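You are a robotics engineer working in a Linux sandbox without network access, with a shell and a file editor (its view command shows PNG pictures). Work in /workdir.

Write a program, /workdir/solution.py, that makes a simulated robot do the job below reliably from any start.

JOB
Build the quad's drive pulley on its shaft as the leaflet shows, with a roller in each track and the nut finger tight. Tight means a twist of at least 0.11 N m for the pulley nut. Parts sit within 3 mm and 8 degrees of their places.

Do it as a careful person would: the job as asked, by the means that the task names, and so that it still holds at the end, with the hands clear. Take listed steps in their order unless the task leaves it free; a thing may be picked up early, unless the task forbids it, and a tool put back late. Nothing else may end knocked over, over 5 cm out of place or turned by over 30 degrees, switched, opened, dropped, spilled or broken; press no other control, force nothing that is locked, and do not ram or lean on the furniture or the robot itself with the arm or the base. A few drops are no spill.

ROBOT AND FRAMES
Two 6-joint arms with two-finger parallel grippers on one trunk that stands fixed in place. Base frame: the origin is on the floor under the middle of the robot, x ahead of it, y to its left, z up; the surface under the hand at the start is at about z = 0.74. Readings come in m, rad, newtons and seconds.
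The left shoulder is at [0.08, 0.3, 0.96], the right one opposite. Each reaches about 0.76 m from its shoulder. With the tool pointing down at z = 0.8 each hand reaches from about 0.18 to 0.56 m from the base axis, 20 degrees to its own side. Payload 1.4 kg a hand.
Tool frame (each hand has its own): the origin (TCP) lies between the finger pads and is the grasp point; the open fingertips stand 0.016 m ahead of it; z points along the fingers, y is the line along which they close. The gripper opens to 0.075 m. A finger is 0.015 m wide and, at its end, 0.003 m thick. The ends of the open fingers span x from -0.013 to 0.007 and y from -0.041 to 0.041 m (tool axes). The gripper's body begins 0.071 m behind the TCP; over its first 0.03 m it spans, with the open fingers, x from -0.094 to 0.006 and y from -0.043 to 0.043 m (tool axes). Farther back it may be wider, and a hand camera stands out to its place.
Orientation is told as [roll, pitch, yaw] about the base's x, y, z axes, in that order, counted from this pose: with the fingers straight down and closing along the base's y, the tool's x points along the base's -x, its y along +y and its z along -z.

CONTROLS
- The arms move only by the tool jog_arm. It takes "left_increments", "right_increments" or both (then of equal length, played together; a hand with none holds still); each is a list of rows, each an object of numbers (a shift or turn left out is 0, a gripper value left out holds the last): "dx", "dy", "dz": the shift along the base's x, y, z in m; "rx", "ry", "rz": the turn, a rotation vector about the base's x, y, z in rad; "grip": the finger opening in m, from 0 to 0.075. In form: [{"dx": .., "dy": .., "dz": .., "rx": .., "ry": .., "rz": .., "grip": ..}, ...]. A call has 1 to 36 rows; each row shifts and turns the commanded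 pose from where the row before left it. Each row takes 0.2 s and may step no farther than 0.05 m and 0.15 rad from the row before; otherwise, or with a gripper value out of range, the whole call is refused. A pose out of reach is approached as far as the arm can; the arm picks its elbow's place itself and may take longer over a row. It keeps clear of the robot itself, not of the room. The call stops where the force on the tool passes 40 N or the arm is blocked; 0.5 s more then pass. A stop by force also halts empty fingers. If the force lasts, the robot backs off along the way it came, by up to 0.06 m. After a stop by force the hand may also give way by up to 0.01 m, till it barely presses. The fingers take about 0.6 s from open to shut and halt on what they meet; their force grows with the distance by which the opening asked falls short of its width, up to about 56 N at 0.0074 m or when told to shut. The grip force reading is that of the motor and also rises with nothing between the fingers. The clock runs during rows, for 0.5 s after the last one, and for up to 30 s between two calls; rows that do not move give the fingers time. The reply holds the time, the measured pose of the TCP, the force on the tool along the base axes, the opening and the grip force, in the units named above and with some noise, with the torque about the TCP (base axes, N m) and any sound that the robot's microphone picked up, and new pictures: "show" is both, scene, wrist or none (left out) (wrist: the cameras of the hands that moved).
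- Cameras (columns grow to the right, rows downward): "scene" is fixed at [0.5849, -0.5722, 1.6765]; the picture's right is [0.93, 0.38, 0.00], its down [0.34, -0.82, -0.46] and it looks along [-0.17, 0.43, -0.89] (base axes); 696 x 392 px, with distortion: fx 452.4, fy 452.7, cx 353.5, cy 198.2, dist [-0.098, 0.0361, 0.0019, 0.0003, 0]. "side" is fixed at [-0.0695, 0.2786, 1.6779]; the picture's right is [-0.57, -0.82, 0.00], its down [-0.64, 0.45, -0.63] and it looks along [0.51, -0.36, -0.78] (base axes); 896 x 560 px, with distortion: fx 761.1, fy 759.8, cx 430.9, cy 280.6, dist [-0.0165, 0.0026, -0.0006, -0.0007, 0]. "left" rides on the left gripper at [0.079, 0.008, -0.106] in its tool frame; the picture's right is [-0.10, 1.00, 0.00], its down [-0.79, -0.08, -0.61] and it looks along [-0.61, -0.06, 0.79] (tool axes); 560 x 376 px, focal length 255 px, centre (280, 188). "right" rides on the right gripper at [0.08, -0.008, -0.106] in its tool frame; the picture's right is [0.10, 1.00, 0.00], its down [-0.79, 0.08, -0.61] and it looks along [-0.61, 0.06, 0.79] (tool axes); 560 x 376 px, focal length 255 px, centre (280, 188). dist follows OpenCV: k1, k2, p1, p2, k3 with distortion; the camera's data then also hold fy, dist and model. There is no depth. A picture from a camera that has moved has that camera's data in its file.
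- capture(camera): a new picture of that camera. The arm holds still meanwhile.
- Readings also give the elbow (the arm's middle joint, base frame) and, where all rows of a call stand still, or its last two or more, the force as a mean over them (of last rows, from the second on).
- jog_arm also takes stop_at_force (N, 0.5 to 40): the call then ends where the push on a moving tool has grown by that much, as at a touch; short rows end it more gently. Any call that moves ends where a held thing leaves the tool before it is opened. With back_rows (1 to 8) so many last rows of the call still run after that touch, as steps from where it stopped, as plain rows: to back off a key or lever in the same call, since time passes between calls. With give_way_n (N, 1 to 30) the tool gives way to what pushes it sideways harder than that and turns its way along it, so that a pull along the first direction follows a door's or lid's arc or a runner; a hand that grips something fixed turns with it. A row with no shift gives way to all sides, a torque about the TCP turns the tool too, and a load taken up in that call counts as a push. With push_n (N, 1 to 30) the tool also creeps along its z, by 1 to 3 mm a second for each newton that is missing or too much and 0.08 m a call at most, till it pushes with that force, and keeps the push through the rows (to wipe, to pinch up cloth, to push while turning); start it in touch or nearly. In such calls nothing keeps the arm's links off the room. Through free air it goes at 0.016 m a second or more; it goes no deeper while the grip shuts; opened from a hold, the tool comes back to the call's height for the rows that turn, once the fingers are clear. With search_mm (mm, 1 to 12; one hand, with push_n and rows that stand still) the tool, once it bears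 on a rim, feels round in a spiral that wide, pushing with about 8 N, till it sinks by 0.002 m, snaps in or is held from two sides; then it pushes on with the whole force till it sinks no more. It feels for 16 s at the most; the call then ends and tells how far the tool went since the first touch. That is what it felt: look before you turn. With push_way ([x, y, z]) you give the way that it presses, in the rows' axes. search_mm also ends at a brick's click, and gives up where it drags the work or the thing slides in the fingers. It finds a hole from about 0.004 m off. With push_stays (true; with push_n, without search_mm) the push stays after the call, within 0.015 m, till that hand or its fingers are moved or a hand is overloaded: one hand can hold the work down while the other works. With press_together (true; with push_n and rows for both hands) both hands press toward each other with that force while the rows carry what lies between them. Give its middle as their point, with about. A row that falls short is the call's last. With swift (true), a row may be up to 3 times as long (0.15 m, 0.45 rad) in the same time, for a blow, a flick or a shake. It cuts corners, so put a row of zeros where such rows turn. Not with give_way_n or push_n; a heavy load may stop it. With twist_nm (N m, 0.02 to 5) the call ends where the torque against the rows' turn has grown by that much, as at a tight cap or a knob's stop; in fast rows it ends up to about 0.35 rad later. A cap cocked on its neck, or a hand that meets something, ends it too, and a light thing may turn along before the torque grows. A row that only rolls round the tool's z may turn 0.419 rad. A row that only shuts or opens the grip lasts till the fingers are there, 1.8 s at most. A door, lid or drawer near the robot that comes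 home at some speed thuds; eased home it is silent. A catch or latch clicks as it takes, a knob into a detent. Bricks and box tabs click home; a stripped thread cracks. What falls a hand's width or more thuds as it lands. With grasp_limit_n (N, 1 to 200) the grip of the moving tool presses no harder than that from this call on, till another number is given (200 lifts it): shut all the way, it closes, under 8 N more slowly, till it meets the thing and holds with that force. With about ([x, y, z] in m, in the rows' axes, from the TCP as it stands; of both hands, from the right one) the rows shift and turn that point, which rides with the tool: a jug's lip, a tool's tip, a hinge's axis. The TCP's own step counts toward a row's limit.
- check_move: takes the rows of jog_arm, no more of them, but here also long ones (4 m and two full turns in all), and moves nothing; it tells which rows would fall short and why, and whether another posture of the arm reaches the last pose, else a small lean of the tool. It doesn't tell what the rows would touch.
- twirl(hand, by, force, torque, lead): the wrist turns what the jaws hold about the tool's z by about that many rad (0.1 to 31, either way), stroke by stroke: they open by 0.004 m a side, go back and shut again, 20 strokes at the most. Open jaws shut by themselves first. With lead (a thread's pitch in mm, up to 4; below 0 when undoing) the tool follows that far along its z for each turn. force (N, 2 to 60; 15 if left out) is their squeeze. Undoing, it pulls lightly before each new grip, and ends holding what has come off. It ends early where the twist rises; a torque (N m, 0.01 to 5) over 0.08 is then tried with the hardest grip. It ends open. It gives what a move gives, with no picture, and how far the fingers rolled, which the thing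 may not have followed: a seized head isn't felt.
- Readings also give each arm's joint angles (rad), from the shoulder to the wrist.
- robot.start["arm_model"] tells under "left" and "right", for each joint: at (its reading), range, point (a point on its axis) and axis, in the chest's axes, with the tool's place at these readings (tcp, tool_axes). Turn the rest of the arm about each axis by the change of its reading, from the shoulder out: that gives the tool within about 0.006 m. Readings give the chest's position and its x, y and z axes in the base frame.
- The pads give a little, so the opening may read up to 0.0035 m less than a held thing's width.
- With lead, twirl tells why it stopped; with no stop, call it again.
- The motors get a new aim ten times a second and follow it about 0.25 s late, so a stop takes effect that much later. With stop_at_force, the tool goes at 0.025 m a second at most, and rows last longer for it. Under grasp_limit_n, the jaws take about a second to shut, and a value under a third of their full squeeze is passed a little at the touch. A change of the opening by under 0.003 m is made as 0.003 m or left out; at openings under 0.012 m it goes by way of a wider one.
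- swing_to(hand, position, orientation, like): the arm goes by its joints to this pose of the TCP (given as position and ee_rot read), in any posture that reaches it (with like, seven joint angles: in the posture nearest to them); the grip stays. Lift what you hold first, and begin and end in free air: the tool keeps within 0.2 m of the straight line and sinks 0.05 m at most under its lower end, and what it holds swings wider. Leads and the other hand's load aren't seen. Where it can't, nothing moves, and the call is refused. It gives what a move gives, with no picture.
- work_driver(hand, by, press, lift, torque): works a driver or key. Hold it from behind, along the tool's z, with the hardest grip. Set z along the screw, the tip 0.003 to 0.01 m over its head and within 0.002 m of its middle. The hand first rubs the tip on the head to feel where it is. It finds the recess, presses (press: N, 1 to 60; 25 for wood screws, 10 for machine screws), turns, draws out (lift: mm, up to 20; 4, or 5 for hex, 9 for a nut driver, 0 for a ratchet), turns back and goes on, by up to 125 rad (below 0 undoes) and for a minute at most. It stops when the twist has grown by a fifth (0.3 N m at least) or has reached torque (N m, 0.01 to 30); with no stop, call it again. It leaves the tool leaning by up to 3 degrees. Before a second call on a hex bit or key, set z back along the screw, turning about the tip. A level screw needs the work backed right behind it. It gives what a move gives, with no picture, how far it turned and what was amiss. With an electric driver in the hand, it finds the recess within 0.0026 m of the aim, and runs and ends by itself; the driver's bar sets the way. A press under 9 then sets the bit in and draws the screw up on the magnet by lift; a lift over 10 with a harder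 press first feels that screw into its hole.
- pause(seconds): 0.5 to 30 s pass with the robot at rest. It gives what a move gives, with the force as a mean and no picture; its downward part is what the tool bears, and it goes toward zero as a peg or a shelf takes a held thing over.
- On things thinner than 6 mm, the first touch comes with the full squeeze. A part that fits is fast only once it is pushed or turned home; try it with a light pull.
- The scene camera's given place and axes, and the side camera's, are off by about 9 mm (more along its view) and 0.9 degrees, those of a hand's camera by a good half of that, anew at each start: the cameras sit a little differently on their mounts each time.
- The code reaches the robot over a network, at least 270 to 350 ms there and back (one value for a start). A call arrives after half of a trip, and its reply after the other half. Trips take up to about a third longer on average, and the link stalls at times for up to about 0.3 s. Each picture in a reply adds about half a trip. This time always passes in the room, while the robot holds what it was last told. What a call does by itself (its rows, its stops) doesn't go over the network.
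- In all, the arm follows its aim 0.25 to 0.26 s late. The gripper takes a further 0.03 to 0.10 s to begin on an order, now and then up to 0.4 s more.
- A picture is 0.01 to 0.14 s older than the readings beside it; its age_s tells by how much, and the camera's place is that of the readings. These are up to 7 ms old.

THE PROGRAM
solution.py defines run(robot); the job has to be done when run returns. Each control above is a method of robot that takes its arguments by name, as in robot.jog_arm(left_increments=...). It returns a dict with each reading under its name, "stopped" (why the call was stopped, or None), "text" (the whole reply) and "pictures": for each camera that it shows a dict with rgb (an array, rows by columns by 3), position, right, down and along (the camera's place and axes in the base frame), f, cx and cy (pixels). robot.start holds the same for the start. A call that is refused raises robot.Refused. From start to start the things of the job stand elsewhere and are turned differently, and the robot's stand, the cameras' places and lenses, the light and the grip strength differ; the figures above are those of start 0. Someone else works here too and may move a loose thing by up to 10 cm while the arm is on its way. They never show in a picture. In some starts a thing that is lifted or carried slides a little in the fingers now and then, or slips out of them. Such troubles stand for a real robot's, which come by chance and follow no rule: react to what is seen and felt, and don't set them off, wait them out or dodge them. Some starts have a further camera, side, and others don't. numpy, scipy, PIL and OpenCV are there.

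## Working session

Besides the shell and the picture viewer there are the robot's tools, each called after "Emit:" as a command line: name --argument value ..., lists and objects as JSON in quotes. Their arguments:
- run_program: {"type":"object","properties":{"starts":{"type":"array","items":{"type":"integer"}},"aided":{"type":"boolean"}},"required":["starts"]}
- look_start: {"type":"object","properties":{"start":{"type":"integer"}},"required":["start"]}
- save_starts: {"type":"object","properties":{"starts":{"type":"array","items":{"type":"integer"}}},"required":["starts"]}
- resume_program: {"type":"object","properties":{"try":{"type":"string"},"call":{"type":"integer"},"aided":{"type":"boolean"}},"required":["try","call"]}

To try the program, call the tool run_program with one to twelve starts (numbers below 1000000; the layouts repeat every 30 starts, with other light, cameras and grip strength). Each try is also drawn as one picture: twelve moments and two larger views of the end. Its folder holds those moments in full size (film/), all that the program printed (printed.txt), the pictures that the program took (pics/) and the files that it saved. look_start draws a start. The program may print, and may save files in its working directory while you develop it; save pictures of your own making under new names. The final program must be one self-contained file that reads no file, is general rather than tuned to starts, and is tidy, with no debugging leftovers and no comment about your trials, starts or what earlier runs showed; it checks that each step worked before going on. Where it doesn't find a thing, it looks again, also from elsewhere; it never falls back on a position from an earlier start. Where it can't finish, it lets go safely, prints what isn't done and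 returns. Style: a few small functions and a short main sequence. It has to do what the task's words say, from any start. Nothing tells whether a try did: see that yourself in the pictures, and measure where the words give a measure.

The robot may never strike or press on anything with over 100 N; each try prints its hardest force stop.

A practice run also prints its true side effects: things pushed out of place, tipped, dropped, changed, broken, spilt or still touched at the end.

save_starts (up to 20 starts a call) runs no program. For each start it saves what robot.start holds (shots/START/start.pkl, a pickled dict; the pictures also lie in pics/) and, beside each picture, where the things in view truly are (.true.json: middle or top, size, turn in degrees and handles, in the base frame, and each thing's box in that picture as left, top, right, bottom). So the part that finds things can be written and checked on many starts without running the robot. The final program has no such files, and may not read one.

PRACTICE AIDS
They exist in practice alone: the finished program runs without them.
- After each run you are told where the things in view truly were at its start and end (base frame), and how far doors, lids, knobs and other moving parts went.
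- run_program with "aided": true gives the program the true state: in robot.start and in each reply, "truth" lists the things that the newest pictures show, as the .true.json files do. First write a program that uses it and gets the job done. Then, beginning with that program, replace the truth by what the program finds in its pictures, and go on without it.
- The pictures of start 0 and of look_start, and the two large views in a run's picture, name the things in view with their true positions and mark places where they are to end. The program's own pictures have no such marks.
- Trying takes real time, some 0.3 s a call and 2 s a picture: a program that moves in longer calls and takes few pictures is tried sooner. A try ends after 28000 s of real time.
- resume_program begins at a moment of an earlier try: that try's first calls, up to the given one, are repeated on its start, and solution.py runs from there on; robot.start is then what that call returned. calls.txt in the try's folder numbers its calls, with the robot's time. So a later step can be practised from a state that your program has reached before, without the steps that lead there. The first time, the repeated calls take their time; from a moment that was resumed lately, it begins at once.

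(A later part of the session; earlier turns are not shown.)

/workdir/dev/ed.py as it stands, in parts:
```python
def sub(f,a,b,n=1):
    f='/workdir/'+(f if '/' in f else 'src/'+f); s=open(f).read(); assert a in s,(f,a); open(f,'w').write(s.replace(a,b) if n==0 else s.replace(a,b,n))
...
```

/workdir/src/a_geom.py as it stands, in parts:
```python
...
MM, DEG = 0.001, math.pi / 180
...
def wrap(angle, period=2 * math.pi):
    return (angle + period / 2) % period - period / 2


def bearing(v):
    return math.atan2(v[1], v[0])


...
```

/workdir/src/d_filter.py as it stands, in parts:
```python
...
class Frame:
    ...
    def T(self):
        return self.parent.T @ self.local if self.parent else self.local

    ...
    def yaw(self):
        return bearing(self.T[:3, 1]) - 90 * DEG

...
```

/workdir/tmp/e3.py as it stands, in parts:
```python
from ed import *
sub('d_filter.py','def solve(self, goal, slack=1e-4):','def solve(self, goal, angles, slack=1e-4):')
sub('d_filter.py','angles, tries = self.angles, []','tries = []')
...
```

```bash
cd /workdir && cat src/h_job.py
```

```text
# ---------------------------------------------------------------- handling

def inspect(cell, part):
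    """Looks at a loose part from above and finds it anew, since it may have been moved."""
    for turn in (0, 0, .5, -.5):
        believed = part.place
        arm = cell.use(cell.nearest_arm(believed))
        arm.travel(cell.viewpoint(arm, believed + UP * part.height / 2, arm.azimuth(believed) + turn))
        view = arm.view()
        merit, T = cell.search(view, part, LIKELY - .08, believed)
        if T is not None:
            tipped = 6 if lean(T) > .1 else .3
            part.lay(T, doubt((6, 6, 5 if part.rest else .3), (tipped, tipped, 3)))
            if merit > (LIKELY if turn else FOUND) and part in view.fit(cell.stack + [part], cell.others()):
                return
    part.known = False
    raise Trouble(f'the {part.name} is not in sight')


def take(cell, arm, part, tilt, heading):
    """Comes down on a part in three steps with a look after each, grips it and lifts it."""
    part.tried.append((arm, tilt))
    part.hang(part.T @ upright(0, 0, 0, heading + part.skew(heading) - part.yaw))
    cell.belief.loosen(part, doubt(.5, 0))
    for height in (.043, .015, .003):
        arm.travel(shifted(part.grasp(heading, tilt), UP * height), grip=part.width + (.016 if part.flats else .022))
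        if not cell.look(arm, part) and height > .02:
            raise Trouble(f'the {part.name} has been moved')
        heading = part.yaw if part.flats else heading
    arm.settle(part.grasp(heading, tilt), .8 * MM, 4)
    arm.jog(rest=3, grip=0, grasp_limit_n=GENTLE if part in cell.rollers else FIRM)
    if abs(arm.gap - part.width + .001) > .003:
        raise Trouble(f'the fingers missed the {part.name}')
    aside = apply(inv(arm.hand.T), apply(part.T, UP * part.grip))[1]
    part.hang(shifted(part.T, -aside * arm.hand.T[:3, 1]), arm.hand)
    arm.load, part.taken_at = part, shifted(arm.hand.T, cell.way_out(part))
    arm.settle(shifted(part.taken_at, .025 * UP), .006, speed=.06)
    watch(cell, arm, part)


def watch(cell, arm, part):
    """Sees how the part sits in the fingers, where it may slide, and where the shaft is."""
    cell.belief.loosen(part, doubt((.2, .2, 1), part.radius / .06), about=UP * part.grip)
    view = arm.view()
    if part not in view.fit(cell.stack + [part], cell.others()) and part not in cell.rollers:
        cell.belief.loosen(part, doubt((1.5, 1.5, 3), 5), about=UP * part.grip)
        if not view.fit([part], cell.others()):
            raise Trouble(f'the {part.name} has shifted in the fingers')
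    if abs(lean(part.local) - 180 * DEG + part.tried[-1][1]) > 20 * DEG:
        raise Trouble(f'the {part.name} has tipped in the fingers')


def bring(cell, arm, part, seat):
    """Carries the part over its seat. A wide one stops short at first, where it does not hide the shaft."""
    over = part.carried(seat, max(.028 + seat.entry, TABLE + cell.shaft.height + .02 - seat.place[2]))
    if part.radius > .04:
        side = np.sign(arm.azimuth(part.place) - arm.azimuth(seat.place))
        over = turned(over, arm.base, UP * side * .19)
    arm.travel(over, over[2, 3])
    cell.belief.loosen(arm.hand, doubt(1, .2))
    line_up(cell, arm, part, seat, (.026, .018))


def line_up(cell, arm, part, seat, rises):
    for rise in rises:
        watch(cell, arm, part)
        arm.move(part.carried(seat, seat.entry + rise), speed=.08)


def pressed(arm, part, seat, rise, lag):
    """The hand's aim for a part that lags above this height. It lies nearer, since a pressing arm spreads."""
    return shifted(part.carried(seat, rise), -.35 * max(0, lag) * along(arm.azimuth(seat.place)))


def wriggle(arm, middle, count):
    """Shakes the hand along a cross, wider with each try."""
    size, heading = min(.003 + .002 * count, .009), arm.hand.yaw + count * 45 * DEG
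    corners = [shifted(middle, size * along(heading + a * DEG)) for a in (0, 180, 90, 270)]
    arm.move(*corners[:2], middle, *corners[2:], middle, speed=.015, onward=True)


def lower(cell, arm, part, seat, rise=None, shakes=5):
    """Lets the part down until it rests, and wriggles it where it sticks. Tells whether it got to its seat."""
    if rise is None:
        line_up(cell, arm, part, seat, (.011, .006))
        rise = seat.entry + .003
        arm.move(part.carried(seat, rise), speed=.03)
    stalls = []
    while True:
        before, guided = part.above(seat), part.height > .028 and rise < seat.entry - .007
        rise -= .005
        arm.move(pressed(arm, part, seat, rise, before - rise - .004), speed=.03, onward=True,
                 **({'grasp_limit_n': GENTLE} if guided else {}))
        height = part.above(seat)
        if before - height < .002 and height - rise > (.007 if height < seat.entry + .002 else .013):
            count = sum(stall < height + .004 for stall in stalls)
            if height < SEATED or count == shakes:
                arm.move(pressed(arm, part, seat, height - .003, .003), onward=True)
                return height < SEATED
            wriggle(arm, pressed(arm, part, seat, rise, height - rise), count)
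            stalls.append(height)
            rise += .005


def tuck(cell, arm, part, seat):
    """Dips one side of a small part in first, moves that side against what it meets, and levels the part."""
    if part in cell.rollers:
        side = math.copysign(1, wrap(seat.yaw - arm.azimuth(seat.place)))
        dip, path = (17 * side, 0, 0), [(turn * side, (-1.5, y * side, 0)) for turn, y in ((0, -2), (-4, 3), (-3, 1.5))]
    else:
        out = along(arm.azimuth(seat.place) - seat.yaw)
        dip, path = 12 * np.cross(UP, out), [(0, -3 * out), (0, 0 * out), (0, 0 * out)]
    lower(cell, arm, part, seat.varied(*path[0], dip), shakes=0)
    height = part.above(seat)
    arm.move(pressed(arm, part, seat.varied(*path[1], dip), height - .004, .004),
             pressed(arm, part, seat.varied(*path[1]), height - .006, .005), speed=.025, onward=True)
    return lower(cell, arm, part, seat.varied(*path[2]), height - .004, shakes=5 * (part is cell.washer))


def catch_thread(cell, arm, nut, seat):
    """Sets the nut on the shaft's end, turns it a little, and tells whether it then withstands a light pull."""
    lower(cell, arm, nut, seat, shakes=0)
    down = pressed(arm, nut, seat, seat.entry - .008, .007)
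    for count in range(3):
        wriggle(arm, down, count)
        if nut.above(seat) < seat.entry - .0013:
            break
    arm.move(*arc(shifted(down, -.001 * UP), seat.place, seat.sweep * DEG), onward=True)
    seat, height = seat.varied(seat.sweep), nut.above(seat)
    arm.move(nut.carried(seat, height + .016), speed=.03, onward=True)
    if nut.above(seat) > height + .004:
        return False
    arm.move(nut.carried(seat, height), onward=True)
    return True


def insert(cell, arm, part, seat):
    """Sets the part in. Where it stays high, it is lifted and tried again a little way round the shaft."""
    method = catch_thread if part is cell.nut else tuck if part.height < .02 else lower
    for nudge in NUDGES:
        seated = method(cell, arm, part, seat.varied(nudge))
        cell.jostle(4 if part in cell.rollers else 1.5)
        if seated:
            return
        cell.belief.loosen(part, doubt((1, 1, 1.5), 3), about=UP * part.grip)
        arm.move(shifted(arm.hand.T, UP * (seat.entry + .024 - part.above(seat))), speed=.05, onward=True)
    raise Trouble(f'the {part.name} sticks')


def behold(cell, arm, part, heading):
    """Looks for a part on the shaft, from other sides too if need be."""
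    for turn in (0, -.5, .5):
        arm.travel(cell.viewpoint(arm, part.place + UP * part.height, heading + turn, .18))
        if cell.look(arm, part):
            return True
        cell.belief.loosen(arm.hand, doubt(3, .6))
    return False


def let_go(cell, arm, part, seat):
    """Opens, draws back and checks by eye that the part sits at its place."""
    heading = arm.hand.yaw
    rise = seat.entry - .003 if part is cell.nut else 0
    part.put(seat.T @ upright(0, 0, rise, wrap(part.yaw - seat.yaw)), doubt((.4, .4, .9), (.2, .2, 2)), seat.parent)
    arm.jog(rest=2, grip=part.width + (.007 if part in cell.rollers else .014))
    if part is cell.nut:
        return
    if part in cell.rollers:
        cell.belief.loosen(part, doubt((2, 0, 0), 0))
    if not behold(cell, arm, part, heading) or part.above(seat) > .004:
        raise Trouble(f'the {part.name} does not sit at its place')
    if part in cell.rollers:
        cell.tracks.remove(seat)
    else:
        cell.stack.append(part)


def arc(T, centre, angle):
    return [turned(T, centre, UP * a) for a in np.linspace(0, angle, math.ceil(abs(angle) / .135) + 1)[1:]]


def turn_sheave(cell, arm, angle):
    """Pinches the sliding sheave's rim between two ribs and turns it on the shaft."""
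    sheave, centre = cell.sliding, cell.shaft.place
    heading = arm.azimuth(centre) - angle / 2
    side = max((heading - 90 * DEG, heading + 90 * DEG), key=lambda a: abs(wrap(a - sheave.yaw, sheave.period)))
    for tilt in TILTS[1:]:
        pinch = sheave.grasp(heading, tilt, sheave.place + .0475 * along(side) + .004 * UP)
        if all(cell.workable(arm, T, None, -1) for T in (pinch, turned(pinch, centre, UP * angle))):
            break
    offset = inv(sheave.T) @ pinch
    cell.use(arm).travel(shifted(pinch, .025 * UP), grip=.016)
    cell.look(arm)
    arm.move(shifted(sheave.T @ offset, .008 * UP))
    arm.settle(sheave.T @ offset)
    arm.jog(rest=3, grip=0, grasp_limit_n=FIRM)
    start = arm.hand.yaw
    arm.move(*arc(arm.hand.T, cell.shaft.place, angle))
    sheave.local = sheave.local @ upright(0, 0, 0, wrap(arm.hand.yaw - start))
    cell.belief.loosen(sheave, doubt((.2, .2, 0), (0, 0, 3)))
    arm.jog(rest=2, grip=.014)
    if not behold(cell, arm, sheave, arm.azimuth(centre)):
        raise Trouble('the sliding sheave is not in sight')


def stroke(cell, arm, tilt, start, end):
    """Takes the nut by two flats and turns it clockwise. Tells how far it went and whether it came to a stop."""
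    nut = cell.nut
    heading = start + wrap(nut.yaw - start - 10 * DEG, nut.period) + 10 * DEG
    arm.move(*arc(shifted(arm.hand.T, .002 * UP), nut.place, heading - arm.hand.yaw), speed=.2)
    cell.look(arm)
    for rise in (.001, .003, -.002):
        arm.settle(shifted(nut.grasp(heading, tilt), UP * rise), 1 * MM)
        arm.jog(rest=3, grip=0, grasp_limit_n=FIRM)
        if abs(arm.gap - nut.width) < .004:
            break
        arm.jog(rest=2, grip=.033)
    else:
        raise Trouble('the fingers missed the nut')
    heading = arm.hand.yaw
    reply = arm.move(*arc(arm.hand.T, nut.place, end - heading), speed=.1, twist_nm=TIGHT)
    angle = wrap(heading - arm.hand.yaw)
    arm.jog(rest=2, grip=.033)
    height = max(nut.seat, nut.local[2, 3] - LEAD * angle / (2 * math.pi))
    nut.local = upright(0, 0, height, heading - angle - cell.shaft.yaw)
    return angle, bool(reply['stopped'])


def tighten(cell):
    """Runs the nut down the thread until it lies on the washer and twice resists the twist."""
    nut, arm = cell.nut, cell.use(cell.nearest_arm(cell.shaft.place))
    azimuth = arm.azimuth(nut.place)
    for half, tilt in itertools.product((60 * DEG, 30 * DEG), TILTS[1:5]):
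        if all(arm.reaches(nut.grasp(azimuth + a, tilt)) for a in (-half - 10 * DEG, 0, half + 12 * DEG)):
            break
    arm.travel(shifted(nut.grasp(azimuth, tilt), .025 * UP), grip=.033)
    cell.look(arm)
    arm.move(nut.grasp(azimuth, tilt))
    stops = 0
    for _ in range(int(10 * math.pi / half)):
        angle, stopped = stroke(cell, arm, tilt, azimuth + half - 30 * DEG, azimuth - half)
        stops = stops + 1 if stopped and angle < 20 * DEG else int(stopped)
        if stops >= 2 and nut.local[2, 3] < nut.seat + .003:
            return
    raise Trouble('the nut is not tight')


def fetch(cell, part):
    """Finds and takes the part. Where no hand could bring it to a seat, the sliding sheave is turned first."""
    if not part.known:
        cell.survey([part])
    if not part.known:
        raise Trouble(f'the {part.name} is nowhere in sight')
    inspect(cell, part)
    for _ in range(4):
        seats = cell.seats(part)
        way = cell.plan(part, seats)
        if way:
            arm, tilt, heading, seat = way
            take(cell, cell.use(arm), part, tilt, heading)
            return arm, seat
        if seats[0].parent is not cell.sliding:
            break
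        arm = cell.nearest_arm(part.place)
        wanted = arm.azimuth(cell.shaft.place) + part.skew(arm.azimuth(part.place))
        turn_sheave(cell, arm, np.clip(min((wrap(wanted - seat.yaw) for seat in seats), key=abs), -80 * DEG, 80 * DEG))
    raise Trouble(f'the {part.name} is out of reach')


def free_hands(cell, part):
    """Sets a held part back where it was taken, and opens and raises the hands."""
    for arm in cell.arms:
        if arm.load:
            with contextlib.suppress(Slipped):
                arm.travel(shifted(part.taken_at, .02 * UP), TRAVEL + .03)
                arm.settle(part.taken_at, .003, 3, speed=.03, grasp_limit_n=GENTLE)
        if arm.hand.place[2] < TRAVEL or part.parent is arm.hand:
            arm.jog(rest=2, grip=arm.gap + .012)
            if part.parent is arm.hand:
                part.hang(part.T)
            arm.move(shifted(arm.hand.T, .03 * UP))
    part.put(upright(*part.place[:2], TABLE + part.rest), doubt(20, 0))


def fit(cell, part):
    """Fetches a part and sets it in its place, starting over where a step fails."""
    for _ in range(5):
        try:
            arm, seat = fetch(cell, part)
            bring(cell, arm, part, seat)
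            with contextlib.suppress(Slipped):
                insert(cell, arm, part, seat)
            return let_go(cell, arm, part, seat)
        except Trouble as trouble:
            print(f'Starting over, since {trouble}.')
            free_hands(cell, part)
    raise Trouble(f'the {part.name} could not be fitted')


def build(cell, left):
    cell.survey([cell.finned, cell.sleeve, cell.sliding, cell.rollers[0], cell.ramp, cell.washer, cell.nut])
    tray = cell.rollers[0].T if cell.rollers[0].known else None
    while left:
        if left[0] in cell.rollers and tray is not None:
            left[0].lay(tray, doubt(20, 0))
        fit(cell, left[0])
        del left[0]
    tighten(cell)


def run(robot):
    cell = Cell(robot)
    left = cell.parts[1:]
    try:
        build(cell, left)
        print('The pulley is built and its nut is tight.')
    except (Trouble, robot.Refused) as trouble:
        print(f'Stopped, since {trouble}. Not done:', ', '.join([part.name for part in left] + ['tightening the nut']))
    for arm in cell.arms:
        with contextlib.suppress(Trouble, robot.Refused):
            arm.jog(rest=2, grip=max(arm.gap, .033))
            arm.park()
```

```bash
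cd /workdir && cat dev/debug.py dev/mk dev/sm dev/off.py dev/ed.py dev/rs; cat tmp/n.py; ls runs | tail -30
```

```text
# ======== development only
import sys, traceback, pickle, io
np.set_printoptions(suppress=True,linewidth=200,precision=1,floatmode='fixed')
LOG=open('log.txt','w',buffering=1); DBG=dict(n=0,cell=None,truth=[],calls=0)
def log(*a): print(*a,file=LOG)
def V(v): return '['+' '.join(f'{x:.1f}' for x in v)+']'
def who():
    f=sys._getframe(2); out=[]
    while f and f.f_code.co_name not in('run','_run'):
        if f.f_code.co_name not in('jog','move','_move','_jog','view','look','_fit','retry','_view','fit','fetch','_fitp','_read','insist','attempt'): out.append(f.f_code.co_name)
        f=f.f_back
    return '/'.join(out[:2][::-1])
_rd=Arm.read
def _read(self,r): _rd(self,r); DBG['calls']+=DBG['cell'] is not None
Arm.read=_read
_j=Arm.jog
def _jog(self,steps=(),*a,**k):
    r=_j(self,steps,*a,**k); c=DBG['cell']; step=np.sum(steps,0) if len(steps) else np.zeros(6); DBG['reply']=r
    if r.get('pictures'): DBG['rgb']=r['pictures'][self.side]['rgb']; DBG['truth']=r.get('truth') or []
    if c and r.get('pictures'):
        K=DBG.setdefault('K',[(t['name'],np.array(t['centre'])) for t in self.robot.start.get('truth') or []])
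        for t in DBG['truth']:
            p=np.array(t['centre']); old=[q for n,q in K if n==t['name']]
            if p[2]<.772 and not any(q.parent in[a.hand for a in c.arms] for q in c.parts) and not any(norm(p-q)<.004 for q in old):
                K.append((t['name'],p))
                if old and (len(old)>=6 or 'roller' not in t['name']): log('MOVED',t['name'],V(p*1000),'tilt',t['tilt'],'from',V(min(old,key=lambda q:norm(p-q))*1000))
    if 'show' in k and not step.any(): return r
    lag=step_between(self.aimed,self.chain.forward(self.chain.angles)[0])/doubt(1,1); held=[p for p in c.parts if p.parent is self.hand] if c else []
    extra=''.join(f' {p.name[:4]}{V((p.place-c.shaft.place)*1000)} {lean(p.T)/DEG:.1f}' for p in held)
    snd=[l for l in r['text'].split('\n') if any(w in l.lower() for w in('sound','thud','click','crack','heard','felt','search'))]
    log(f"{DBG['calls']} {r['time']:.0f}s {self.side[0]} {who()} d{V(step[:3]*1000)}{f'rz{step[5]/DEG:.0f}' if abs(step[5])>.05 else ''} lag{V(lag)} Fz{self.force[2]:.0f} Tz{r[self.side+'_ft_torque'][2]:.2f} g{self.gap*1000:.1f}/{r[self.side+'_gripper_force']:.0f}{extra}",r['stopped'] or '',*snd)
    return r
Arm.jog=_jog
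_f=View.fit
def _fit(self,bodies,others=(),**k):
    seen=_f(self,bodies,others,**k); DBG['n']+=1; rgb=DBG['rgb']; sc=2; c=DBG['cell']
    im=cv2.resize(np.ascontiguousarray(rgb[:290,:,::-1]),None,fx=sc,fy=sc,interpolation=cv2.INTER_CUBIC); out=[]
    for b in bodies:
        oth=[x for x in others if x is not b]; o=Outline(self,b.shape,b.T,oth); name=getattr(b,'name','fingers')
        for p in o.uv: cv2.circle(im,tuple((((p+.5)*sc-.5)*16).astype(int)),13,(0,0,255) if b in seen else(255,0,255),-1,cv2.LINE_AA,4)
        if b in c.stack and b not in seen and b is not bodies[-1]: continue
        s=f"{name[:3]}{'' if b in seen else '(NO)'} {self.rate(b.shape,b.T,oth):.2f}"
        if name!='fingers' and (b is bodies[-1] or b is c.sliding and c.ramp not in c.stack or b is c.shaft):
            if b is not c.shaft and (b not in c.stack or b is bodies[-1]): s+=f' {V((b.place-(c.shaft.place if b.parent else 0))*1000)} l{lean(b.T)/DEG:.1f}'
            if b.period: s+=f' y{b.yaw/DEG:.1f}'
            mid=apply(b.T,UP*b.height/2); t=[t for t in DBG['truth'] if name in t['name']]
            if b is c.shaft: s+=V(b.place[:2]*1000)
            elif t: t=min(t,key=lambda t:norm(mid-t['centre'])); s+=f" err{V((mid-t['centre'])*1000)} t{t['tilt']}"+(f" y{t['yaw']}" if b.period else '')
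        out.append(s)
    if 'take' in who() or 'watch' in who() or 'behold' in who() or 'inspect' in who(): pickle.dump(dict(who=who(),png=cv2.imencode('.png',rgb)[1],cam=self.camera.T,f=self.focal,c=self.centre,free=np.packbits(self.free),table=[a.table_colour for a in c.arms if a.camera is self.camera][0],name=bodies[-1].name,T=bodies[-1].T,all=[(b.name,b.T) for b in others],truth=DBG['truth']),open(f"d{DBG['n']:03d}.pkl",'wb'))
    cv2.putText(im,f"{DBG['n']} {who()}",(sc*150,sc*12),0,.6,(0,255,255),2); cv2.imwrite(f"v{DBG['n']:03d}.jpg",im,[1,88])
    log(f"  v{DBG['n']} c{DBG['calls']} {who()}:",' | '.join(out)); return seen
View.fit=_fit
_ci=Cell.__init__
def _init(self,robot): _ci(self,robot); DBG['cell']=self
Cell.__init__=_init
_pl=Cell.plan
def _plan(self,part,*a,**k):
    r=_pl(self,part,*a,**k); log('PLAN',part.name,V(part.place*1000),*([r[0].side,V(np.array([r[1],r[2],wrap(r[3].yaw-part.skew(r[2]))])/DEG)] if r else ['none'])); return r
Cell.plan=_plan
_ti=Trouble.__init__
def _tinit(self,*a): Exception.__init__(self,*a); log('TROUBLE',*a,who())
Trouble.__init__=_tinit
class _P(pickle.Pickler):
    def persistent_id(s,o):
        if o is DBG['cell'].arms[0].robot: return 'robot'
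        if isinstance(o,type) and globals().get(o.__name__) is o: return o.__name__
def save(tag):
    with open(f"cell_{DBG['calls']}.pkl",'wb') as f: _P(f).dump(DBG['cell'])
    log('SAVED',tag,DBG['calls'])
def restore(robot,path):
    class U(pickle.Unpickler):
        def persistent_load(s,p): return robot if p=='robot' else globals()[p]
    DBG['cell']=U(open('/workdir/runs/'+path,'rb')).load(); DBG['calls']=int(path.split('_')[-1][:-4]); c=DBG['cell']
    for p in c.parts:
        n=p.name.split()[0]; p.shapes={'sleeve':[sleeve_shape(12,COOL,GREY),sleeve_shape(11.85,ANY,ANY)],'nut':[nut_shape(9.5,COOL,GREY),nut_shape(9.25,SLATE,SLATE)]}.get(n) or [globals()[n+'_shape']()]
        p.shape=p.shapes[-1 if p.parent else 0]; p.patches=globals()[n.upper()+'_PATCHES']
    for a in c.arms: a.fingers.shape=None
    return c
_ft=fit
def _fitp(cell,part,*a): save(part.name); return _ft(cell,part,*a)
fit=_fitp
_r=run
def run(robot):
    try: _r(robot); save('end')
    except Exception: log(traceback.format_exc()); print(traceback.format_exc().split('\n')[-2])
#!/bin/bash
cd /workdir; if [ "$1" = final ]; then cat src/*.py > solution.py; else cat src/*.py dev/debug.py $1 > solution.py; fi; python -m py_compile solution.py; wc -l solution.py
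#!/usr/bin/env python
# summary of runs: attempts per part, troubles, moved things
import sys,glob,re
for d in sorted(glob.glob('/workdir/runs/'+sys.argv[1]),key=lambda d:(d.split('/')[-1][:3],int(re.findall(r'start(\d+)',d)[0]))):
    L=open(d+'/log.txt').read().split('\n'); out=[]; ev=[]
    for l in L:
        if l.startswith('SAVED') : out.append([l.split()[1][:3],1,0,0])
        elif re.match(r'\d+ \d+s . \S*insert d',l): out[-1][1]+=1
        elif 'wriggle d' in l: out[-1][2]+=1
        if re.match(r'\d+ .*(limit at|thud|crack|blocked)',l): ev.append(l[:40]+'..'+l[l.find('stopped') if 'stopped' in l else -80:][:90])
        if l.startswith(('TROUBLE','MOVED')) or 'Error' in l: ev.append(f'[{out[-1][0] if out else ""}] '+l[:110])
    print(d.split('_')[-1],' '.join(f"{n}{a if a>1 else ''}{'w%d'%w if w else ''}" for n,a,w,_ in out),*['\n     '+e for e in ev[:7]])
"""offline: load source + a saved cell"""
import sys,glob,pickle,types,time
exec(''.join(open(f).read() for f in sorted(glob.glob('/workdir/src/*.py'))))
sys.path.insert(0,'/workdir/dev'); import sheet
np.set_printoptions(suppress=True,precision=1,linewidth=200)
def cellof(path):
    class U(pickle.Unpickler):
        def persistent_load(s,p): return None if p=='robot' else globals()[p]
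    c=U(open('/workdir/runs/'+path,'rb')).load()
    for p in c.parts:
        n=p.name.split()[0]; p.shapes={'sleeve':[sleeve_shape(12,COOL,GREY),sleeve_shape(11.85,ANY,ANY)],'nut':[nut_shape(9.5,COOL,GREY),nut_shape(9.25,SLATE,SLATE)]}.get(n) or [globals()[n+'_shape']()]
        p.shape=p.shapes[-1 if p.parent else 0]; p.patches=globals()[n.upper()+'_PATCHES']
    return c
def viewof(d,cam=doubt(.3,.05)):
    B=Belief(); rgb=cv2.imdecode(d['png'],1); arm=types.SimpleNamespace(camera=Frame(B).put(d['cam'],cam),table_colour=d['table'],fingers_known=False)
    free=np.unpackbits(d['free'])[:376*560].reshape(376,560); er=cv2.erode; cv2.erode=lambda *a,**k: free
    v=View(dict(f=d['f'],cx=d['c'][0]+.5,cy=d['c'][1]+.5,rgb=rgb),arm); cv2.erode=er; return v,B,rgb
def sub(f,a,b,n=1):
    f='/workdir/'+(f if '/' in f else 'src/'+f); s=open(f).read(); assert a in s,(f,a); open(f,'w').write(s.replace(a,b) if n==0 else s.replace(a,b,n))
def between(f,a,b,new):
    f='/workdir/'+(f if '/' in f else 'src/'+f); s=open(f).read(); i=s.index(a); j=s.index(b,i) if b else len(s); open(f,'w').write(s[:i]+new+s[j:])
#!/bin/bash
# rs RUN_startN tag FIRST [nth] [resfile] : build a resume program
cd /workdir; d=$1; n=$(grep "SAVED $2" runs/$d/log.txt | sed -n "${4:-1}p" | awk '{print $NF}')
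(echo "RES='$d/cell_$n.pkl'; FIRST=$3"; cat ${5:-dev/res.py}) > tmp/extra.py; dev/mk tmp/extra.py; echo $d $n; sed -n "${n}p" runs/$d/calls.txt
import sys,glob,pickle,types,time
exec(''.join(open(f).read() for f in sorted(glob.glob('/workdir/src/*.py'))))
sys.path.insert(0,'/workdir/dev'); import sheet
np.set_printoptions(suppress=True,precision=1,linewidth=200)
def view(d):
    B=Belief(); rgb=cv2.imdecode(d['png'],1); arm=types.SimpleNamespace(camera=Frame(B).put(d['cam'],doubt(.3,.05)),table_colour=d['table'],fingers_known=False)
    free=np.unpackbits(d['free'])[:376*560].reshape(376,560); er=cv2.erode; cv2.erode=lambda *a,**k: free
    v=View(dict(f=d['f'],cx=d['c'][0]+.5,cy=d['c'][1]+.5,rgb=rgb),arm); cv2.erode=er; return v,B,rgb
ims=[]
for s in (2,9,20,24):
    for k in range(4):
        d=pickle.load(open(f'runs/037_start{s}/nut{k}.pkl','rb')); v,B,rgb=view(d)
        nut=Part(B,'nut',nut_shape(),NUT_PATCHES,(11,10),(19,6.5),16,106,60,True)
        places=GRID+UP*(TABLE+.016); places=places[norm(places[:,:2]-d['T'][:2,3],axis=1)<.1]; places=places[norm(places[:,:2]-d['T'][:2,3],axis=1)>.013]; sc=v.scan(nut.patches,places); p=places[sc.argmax()]
        t0=time.time(); T=v.best_posture(nut.shape,nut.postures(p),[]); tp=6 if lean(T)>.1 else .3
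        nut.lay(T,doubt((6,6,3),(tp,tp,3))); ok=v.fit([nut]); t={o['name']:o for o in d['truth']}; n=t['pulley nut']
        err=(apply(nut.T,UP*.005)-apply(d['T'],UP*.002)-np.subtract(n['centre'],t['pulley washer']['centre']))*1000
        print(s,k,f'{sc.max():.2f} {v.rate(nut.shape,nut.T):.2f} lean {lean(nut.T)/DEG:.0f}/{n["tilt"]} dir {bearing(nut.T[:3,2])/DEG:.0f} yaw {wrap(nut.yaw,60*DEG)/DEG:.0f}/{n["yaw"]+90} err',err,f'{time.time()-t0:.1f}s')
036_start14
036_start15
036_start18
036_start8
037_start2
037_start20
037_start24
037_start9
038_start30
038_start31
038_start32
038_start39
038_start44
038_start45
038_start50
038_start54
039_start31
040_start31
041_start31
041_start33
041_start34
041_start36
041_start39
041_start41
041_start42
041_start44
041_start45
041_start46
041_start47
041_start50
```

View /workdir/start0/pics/000_scene.png

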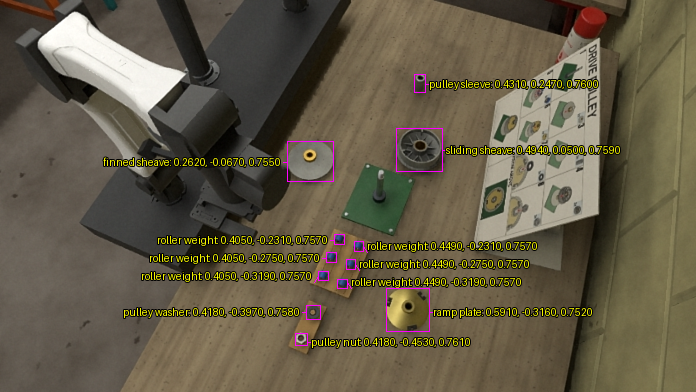

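```bash
cd /workdir && PYTHONPATH=dev python - <<'E'
from ed import *
sub('d_filter.py',"return bearing(self.T[:3, 1]) - 90 * DEG","return math.atan2(-self.T[0, 1], self.T[1, 1])")
sub('h_job.py',"nut.place, heading - arm.hand.yaw), speed=.2)","nut.place, wrap(heading - arm.hand.yaw)), speed=.2)")
sub('h_job.py',"nut.place, end - heading), speed=.1","nut.place, wrap(end - heading)), speed=.1")
E
grep -n "SAVED nut" -A40 runs/041_start36/log.txt | cut -c1-220 | head -70; ls runs/041_start36/d*.pkl | wc -l
```

```text
573:SAVED nut 544
574-545 786s r inspect/travel d[-41.4 -344.9 -28.4]rz-49 lag[-2.2 0.3 -1.3 0.2 -0.2 0.3] Fz-1 Tz-0.03 g41.6/0 
575-546 788s r inspect/travel d[1.5 -0.6 -21.7] lag[-0.4 0.6 2.8 -0.1 -0.2 -0.3] Fz1 Tz0.01 g41.6/0 
576-  v129 c547 build/inspect: nut 0.32 [465.6 -466.7 752.6] l27.8 y6.3 err[-4.5 -13.8 -3.9] t0 y-83.0
577-PLAN nut [465.6 -466.7 752.6] right [25.0 6.3 58.9]
578-548 791s r take/travel d[-0.1 0.0 19.9] lag[-0.1 -0.7 -6.2 0.2 0.7 -0.1] Fz-2 Tz0.00 g41.6/0 
579-549 793s r take/travel d[3.1 -15.2 8.1]rz28 lag[2.4 2.7 3.2 -0.3 0.0 -0.1] Fz-0 Tz-0.06 g41.6/0 
580-550 794s r take/travel d[-2.1 -2.9 -94.1] lag[0.5 0.1 6.2 -0.1 -0.7 -0.2] Fz4 Tz-0.05 g34.7/0 
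581-  v130 c551 build/take: nut 0.15 [464.7 -466.1 755.2] l25.7 y5.9 err[-5.3 -13.2 -1.3] t0 y-83.0
582-552 797s r take/travel d[-0.5 -0.1 -31.2] lag[-3.4 2.1 -4.5 0.1 0.7 0.3] Fz3 Tz0.00 g34.7/0 
583-  v131 c553 build/take: nut(NO) 0.02 [464.7 -466.1 755.2] l25.7 y5.9 err[-5.3 -13.2 -1.3] t0 y-83.0
584-554 799s r take/travel d[3.5 -1.7 -7.9] lag[-0.9 -0.3 -0.7 0.2 -0.0 -0.1] Fz2 Tz-0.02 g34.7/0 
585-  v132 c555 build/take: nut(NO) 0.05 [464.7 -466.1 755.2] l25.7 y5.9 err[-5.3 -13.2 -1.3] t0 y-83.0
586-556 802s r take/settle d[0.8 0.3 -2.5] lag[2.1 -1.0 -0.0 -0.2 -0.1 0.1] Fz1 Tz0.03 g34.7/0 
587-557 803s r take/settle d[-2.1 1.0 0.0] lag[1.9 -1.8 0.7 -0.0 -0.4 0.1] Fz0 Tz0.01 g34.7/0 
588-558 804s r take/settle d[-1.9 1.8 -0.7] lag[-0.8 0.6 -1.8 0.2 0.3 0.1] Fz-1 Tz0.03 g34.5/0 
589-559 805s r take/settle d[0.8 -0.6 1.8] lag[-0.5 0.7 -1.4 0.1 0.3 0.0] Fz-2 Tz0.01 g34.7/0 
590-560 807s r build/take d[0.0 0.0 0.0] lag[-0.0 1.0 -1.0 0.4 -0.2 0.2] Fz0 Tz0.01 g18.4/58 
591-561 808s r take/settle d[-0.0 0.0 25.3] lag[-1.3 -0.0 -1.4 -0.1 0.2 -0.1] Fz-3 Tz0.01 g18.4/58 nut[-32.7 -352.7 38.6] 25.5 
592-  v133 c562 take/watch: nut(NO) -0.00 [-32.7 -352.8 38.5] l25.5 y5.8 err[-5.7 -13.1 -4.1] t14 y-87.0
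593-  v134 c562 take/watch: nut 0.28 [-37.6 -352.2 42.2] l14.3 y1.7 err[-8.9 -12.2 0.1] t14 y-87.0
594-TROUBLE the nut has tipped in the fingers take/watch
595-563 811s r free_hands/travel d[0.9 0.1 -3.5] lag[-0.2 -0.8 3.1 -0.1 -0.0 -0.1] Fz1 Tz0.01 g18.4/58 nut[-36.9 -352.9 41.9] 14.4 
596-564 812s r free_hands/settle d[0.2 0.8 -23.3] lag[1.5 -0.4 2.7 -0.2 -0.1 -0.1] Fz1 Tz0.02 g18.9/15 nut[-35.2 -352.6 21.5] 14.6 
597-565 814s r build/free_hands d[0.0 0.0 0.0] lag[1.4 -0.8 2.8 -0.2 -0.2 -0.0] Fz2 Tz0.00 g30.8/0 nut[-35.2 -352.9 21.6] 14.6 
598-566 815s r build/free_hands d[-0.0 0.0 30.3] lag[0.5 0.3 -5.4 0.1 0.3 0.0] Fz-4 Tz0.01 g30.8/0 
599-567 817s r inspect/travel d[-0.3 0.2 104.5] lag[-1.5 0.9 1.3 0.1 0.0 -0.0] Fz-4 Tz0.00 g30.8/0 
600-568 819s r inspect/travel d[-3.5 2.4 -3.4]rz-28 lag[0.8 -0.9 2.4 -0.6 -0.5 0.2] Fz-2 Tz0.03 g30.8/0 
601-569 820s r inspect/travel d[-0.7 0.9 -25.0] lag[-0.2 -0.3 1.5 -0.1 0.4 -0.2] Fz1 Tz0.00 g30.8/0 
602-  v135 c570 build/inspect: nut 0.31 [468.6 -468.3 749.5] l33.2 y52.0 err[-1.8 -15.0 -7.3] t0 y-95.0
603-PLAN nut [468.6 -468.3 749.5] right [20.0 -68.0 58.9]
604-571 823s r take/travel d[-0.1 0.0 20.8] lag[-1.9 0.6 -7.5 0.3 0.7 -0.0] Fz-2 Tz0.01 g30.8/0 
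605-572 826s r take/travel d[12.3 -3.4 10.1]rz-45 lag[1.4 -1.7 2.9 -0.6 -0.3 -0.2] Fz-0 Tz0.11 g30.8/0 
606-573 827s r take/travel d[-1.1 1.7 -97.2] lag[1.0 -0.1 4.9 -0.2 -0.2 -0.1] Fz2 Tz0.02 g34.7/0 
607-  v136 c574 build/take: nut(NO) 0.00 [468.6 -468.3 749.5] l33.2 y-68.0 err[-1.8 -15.0 -7.3] t0 y-95.0
608-TROUBLE the nut has been moved build/take
609-575 830s r build/free_hands d[0.0 0.0 0.0] lag[1.3 0.9 4.6 -0.3 -0.3 0.1] Fz0 Tz0.03 g46.7/0 
610-576 831s r build/free_hands d[-0.1 0.0 30.3] lag[-1.8 -0.6 -4.3 0.1 0.3 -0.3] Fz-1 Tz0.01 g46.7/0 
611-577 833s r inspect/travel d[-0.3 0.1 63.6] lag[0.5 0.3 -1.7 -0.0 0.1 0.0] Fz-2 Tz-0.01 g46.7/0 
612-578 835s r inspect/travel d[-2.3 -0.8 -0.8]rz45 lag[0.8 0.9 4.6 -0.0 -0.2 -0.1] Fz-3 Tz-0.05 g46.7/0 
613-579 836s r inspect/travel d[-0.7 -0.9 -27.1] lag[0.7 -1.0 0.7 0.0 -0.1 -0.2] Fz1 Tz-0.02 g46.7/0 
133
```

```bash
cd /workdir && cat dev/vs dev/dm.py; dev/vs 041_start36 "(560,60,1000,420)" 3 1 129 130 131 135 136 137
```

```text
#!/usr/bin/env python
import sys,glob,cv2
sys.path.insert(0,'/workdir/dev'); import sheet
d=glob.glob('/workdir/runs/'+sys.argv[1])[0]; crop=eval(sys.argv[2]); cols=int(sys.argv[3]); sc=float(sys.argv[4]); ims=[]
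for n in sys.argv[5:]:
    im=cv2.imread(f'{d}/v{int(n):03d}.jpg')
    if crop: im=im[crop[1]*2:crop[3]*2,crop[0]*2:crop[2]*2].copy()
    im=cv2.resize(im,None,fx=sc,fy=sc,interpolation=cv2.INTER_AREA if sc<1 else cv2.INTER_CUBIC); cv2.putText(im,n,(3,im.shape[0]-5),0,.6,(0,255,255),2); ims.append(im)
sheet.sheet(ims,cols)
"""dm.py RUN crop cols scale n... : overlay + refit of the dumped part with the present model"""
import sys,glob,pickle,types
exec(''.join(open(f).read() for f in sorted(glob.glob('/workdir/src/*.py'))))
sys.path.insert(0,'/workdir/dev'); import sheet
np.set_printoptions(suppress=True,precision=1,linewidth=200)
SH={'shaft':shaft_shape,'finned sheave':finned_shape,'sleeve':lambda:sleeve_shape(11.85,ANY,ANY),'sliding sheave':sliding_shape,'ramp plate':ramp_shape,'roller':roller_shape,'washer':washer_shape,'nut':lambda:nut_shape(9.25,SLATE,SLATE)}
def load(run,n):
    d=pickle.load(open(glob.glob(f'/workdir/runs/{run}*')[0]+f'/d{int(n):03d}.pkl','rb')); B=Belief()
    rgb=cv2.imdecode(d['png'],1); arm=types.SimpleNamespace(camera=Frame(B).put(d['cam'],doubt(0,0)),table_colour=d['table'],fingers_known=False)
    free=np.unpackbits(d['free'])[:376*560].reshape(376,560)
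    er=cv2.erode; cv2.erode=lambda *a,**k: free
    v=View(dict(f=d['f'],cx=d['c'][0]+.5,cy=d['c'][1]+.5,rgb=rgb),arm); cv2.erode=er
    bodies=[]
    for name,T in d['all']: b=Frame(B,SH[name]()).put(T,doubt(0,0)); b.name=name; bodies.append(b)
    return d,rgb,v,B,bodies
def draw(v,rgb,bs,others,crop,sc):
    im=cv2.resize(np.ascontiguousarray(rgb[crop[1]:crop[3],crop[0]:crop[2],::-1]),None,fx=sc,fy=sc,interpolation=cv2.INTER_CUBIC); im=cv2.convertScaleAbs(im,alpha=1.4)
    for b in bs:
        for p in Outline(v,b.shape,b.T,[o for o in others if o is not b]).uv: cv2.circle(im,tuple((((p-crop[:2]+.5)*sc-.5)*16).astype(int)),15,(0,0,255),-1,cv2.LINE_AA,4)
    return im
if __name__=='__main__':
    run,crop,cols,sc,name=sys.argv[1],eval(sys.argv[2]),int(sys.argv[3]),float(sys.argv[4]),sys.argv[5]; ims=[]
    for n in sys.argv[6:]:
        d,rgb,v,B,bodies=load(run,n); c=[b for b in bodies if name in b.name]; b=min(c,key=lambda b:norm(b.place-d['cam'][:3,3]-.12*d['cam'][:3,2])); T=b.T; oth=[o for o in bodies if o is not b]
        r0=v.rate(b.shape,T,oth); B.loosen(b,doubt(1,1)); ok=v.fit([b],bodies)
        st=step_between(T,b.T)/doubt(1,1); h=bearing(d['cam'][:3,2]); R=rot(-UP*h)
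        print(n,d['who'],f'{r0:.2f} -> {v.rate(b.shape,b.T,oth):.2f}',bool(ok),'fwd/left/up',R@st[:3],'deg',R@st[3:]); ims.append(draw(v,rgb,[b],bodies,crop,sc))
    sheet.sheet(ims,cols)Traceback (most recent call last):
  File "/workdir/dev/vs", line 8, in <module>
    im=cv2.resize(im,None,fx=sc,fy=sc,interpolation=cv2.INTER_AREA if sc<1 else cv2.INTER_CUBIC); cv2.putText(im,n,(3,im.shape[0]-5),0,.6,(0,255,255),2); ims.append(im)
cv2.error: OpenCV(4.12.0) /io/opencv/modules/imgproc/src/resize.cpp:4208: error: (-215:Assertion failed) !ssize.empty() in function 'resize'
```

View /workdir/tmp/a.png

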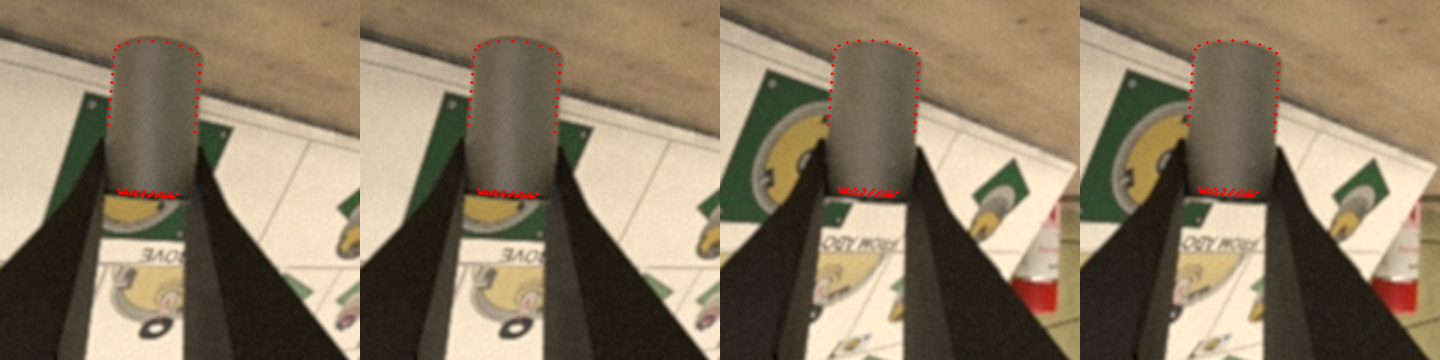

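```bash
cd /workdir && dev/vs 041_start36 "(200,50,360,190)" 3 1.4 129 130 131 135 136 137
```

```text
(no output)
```

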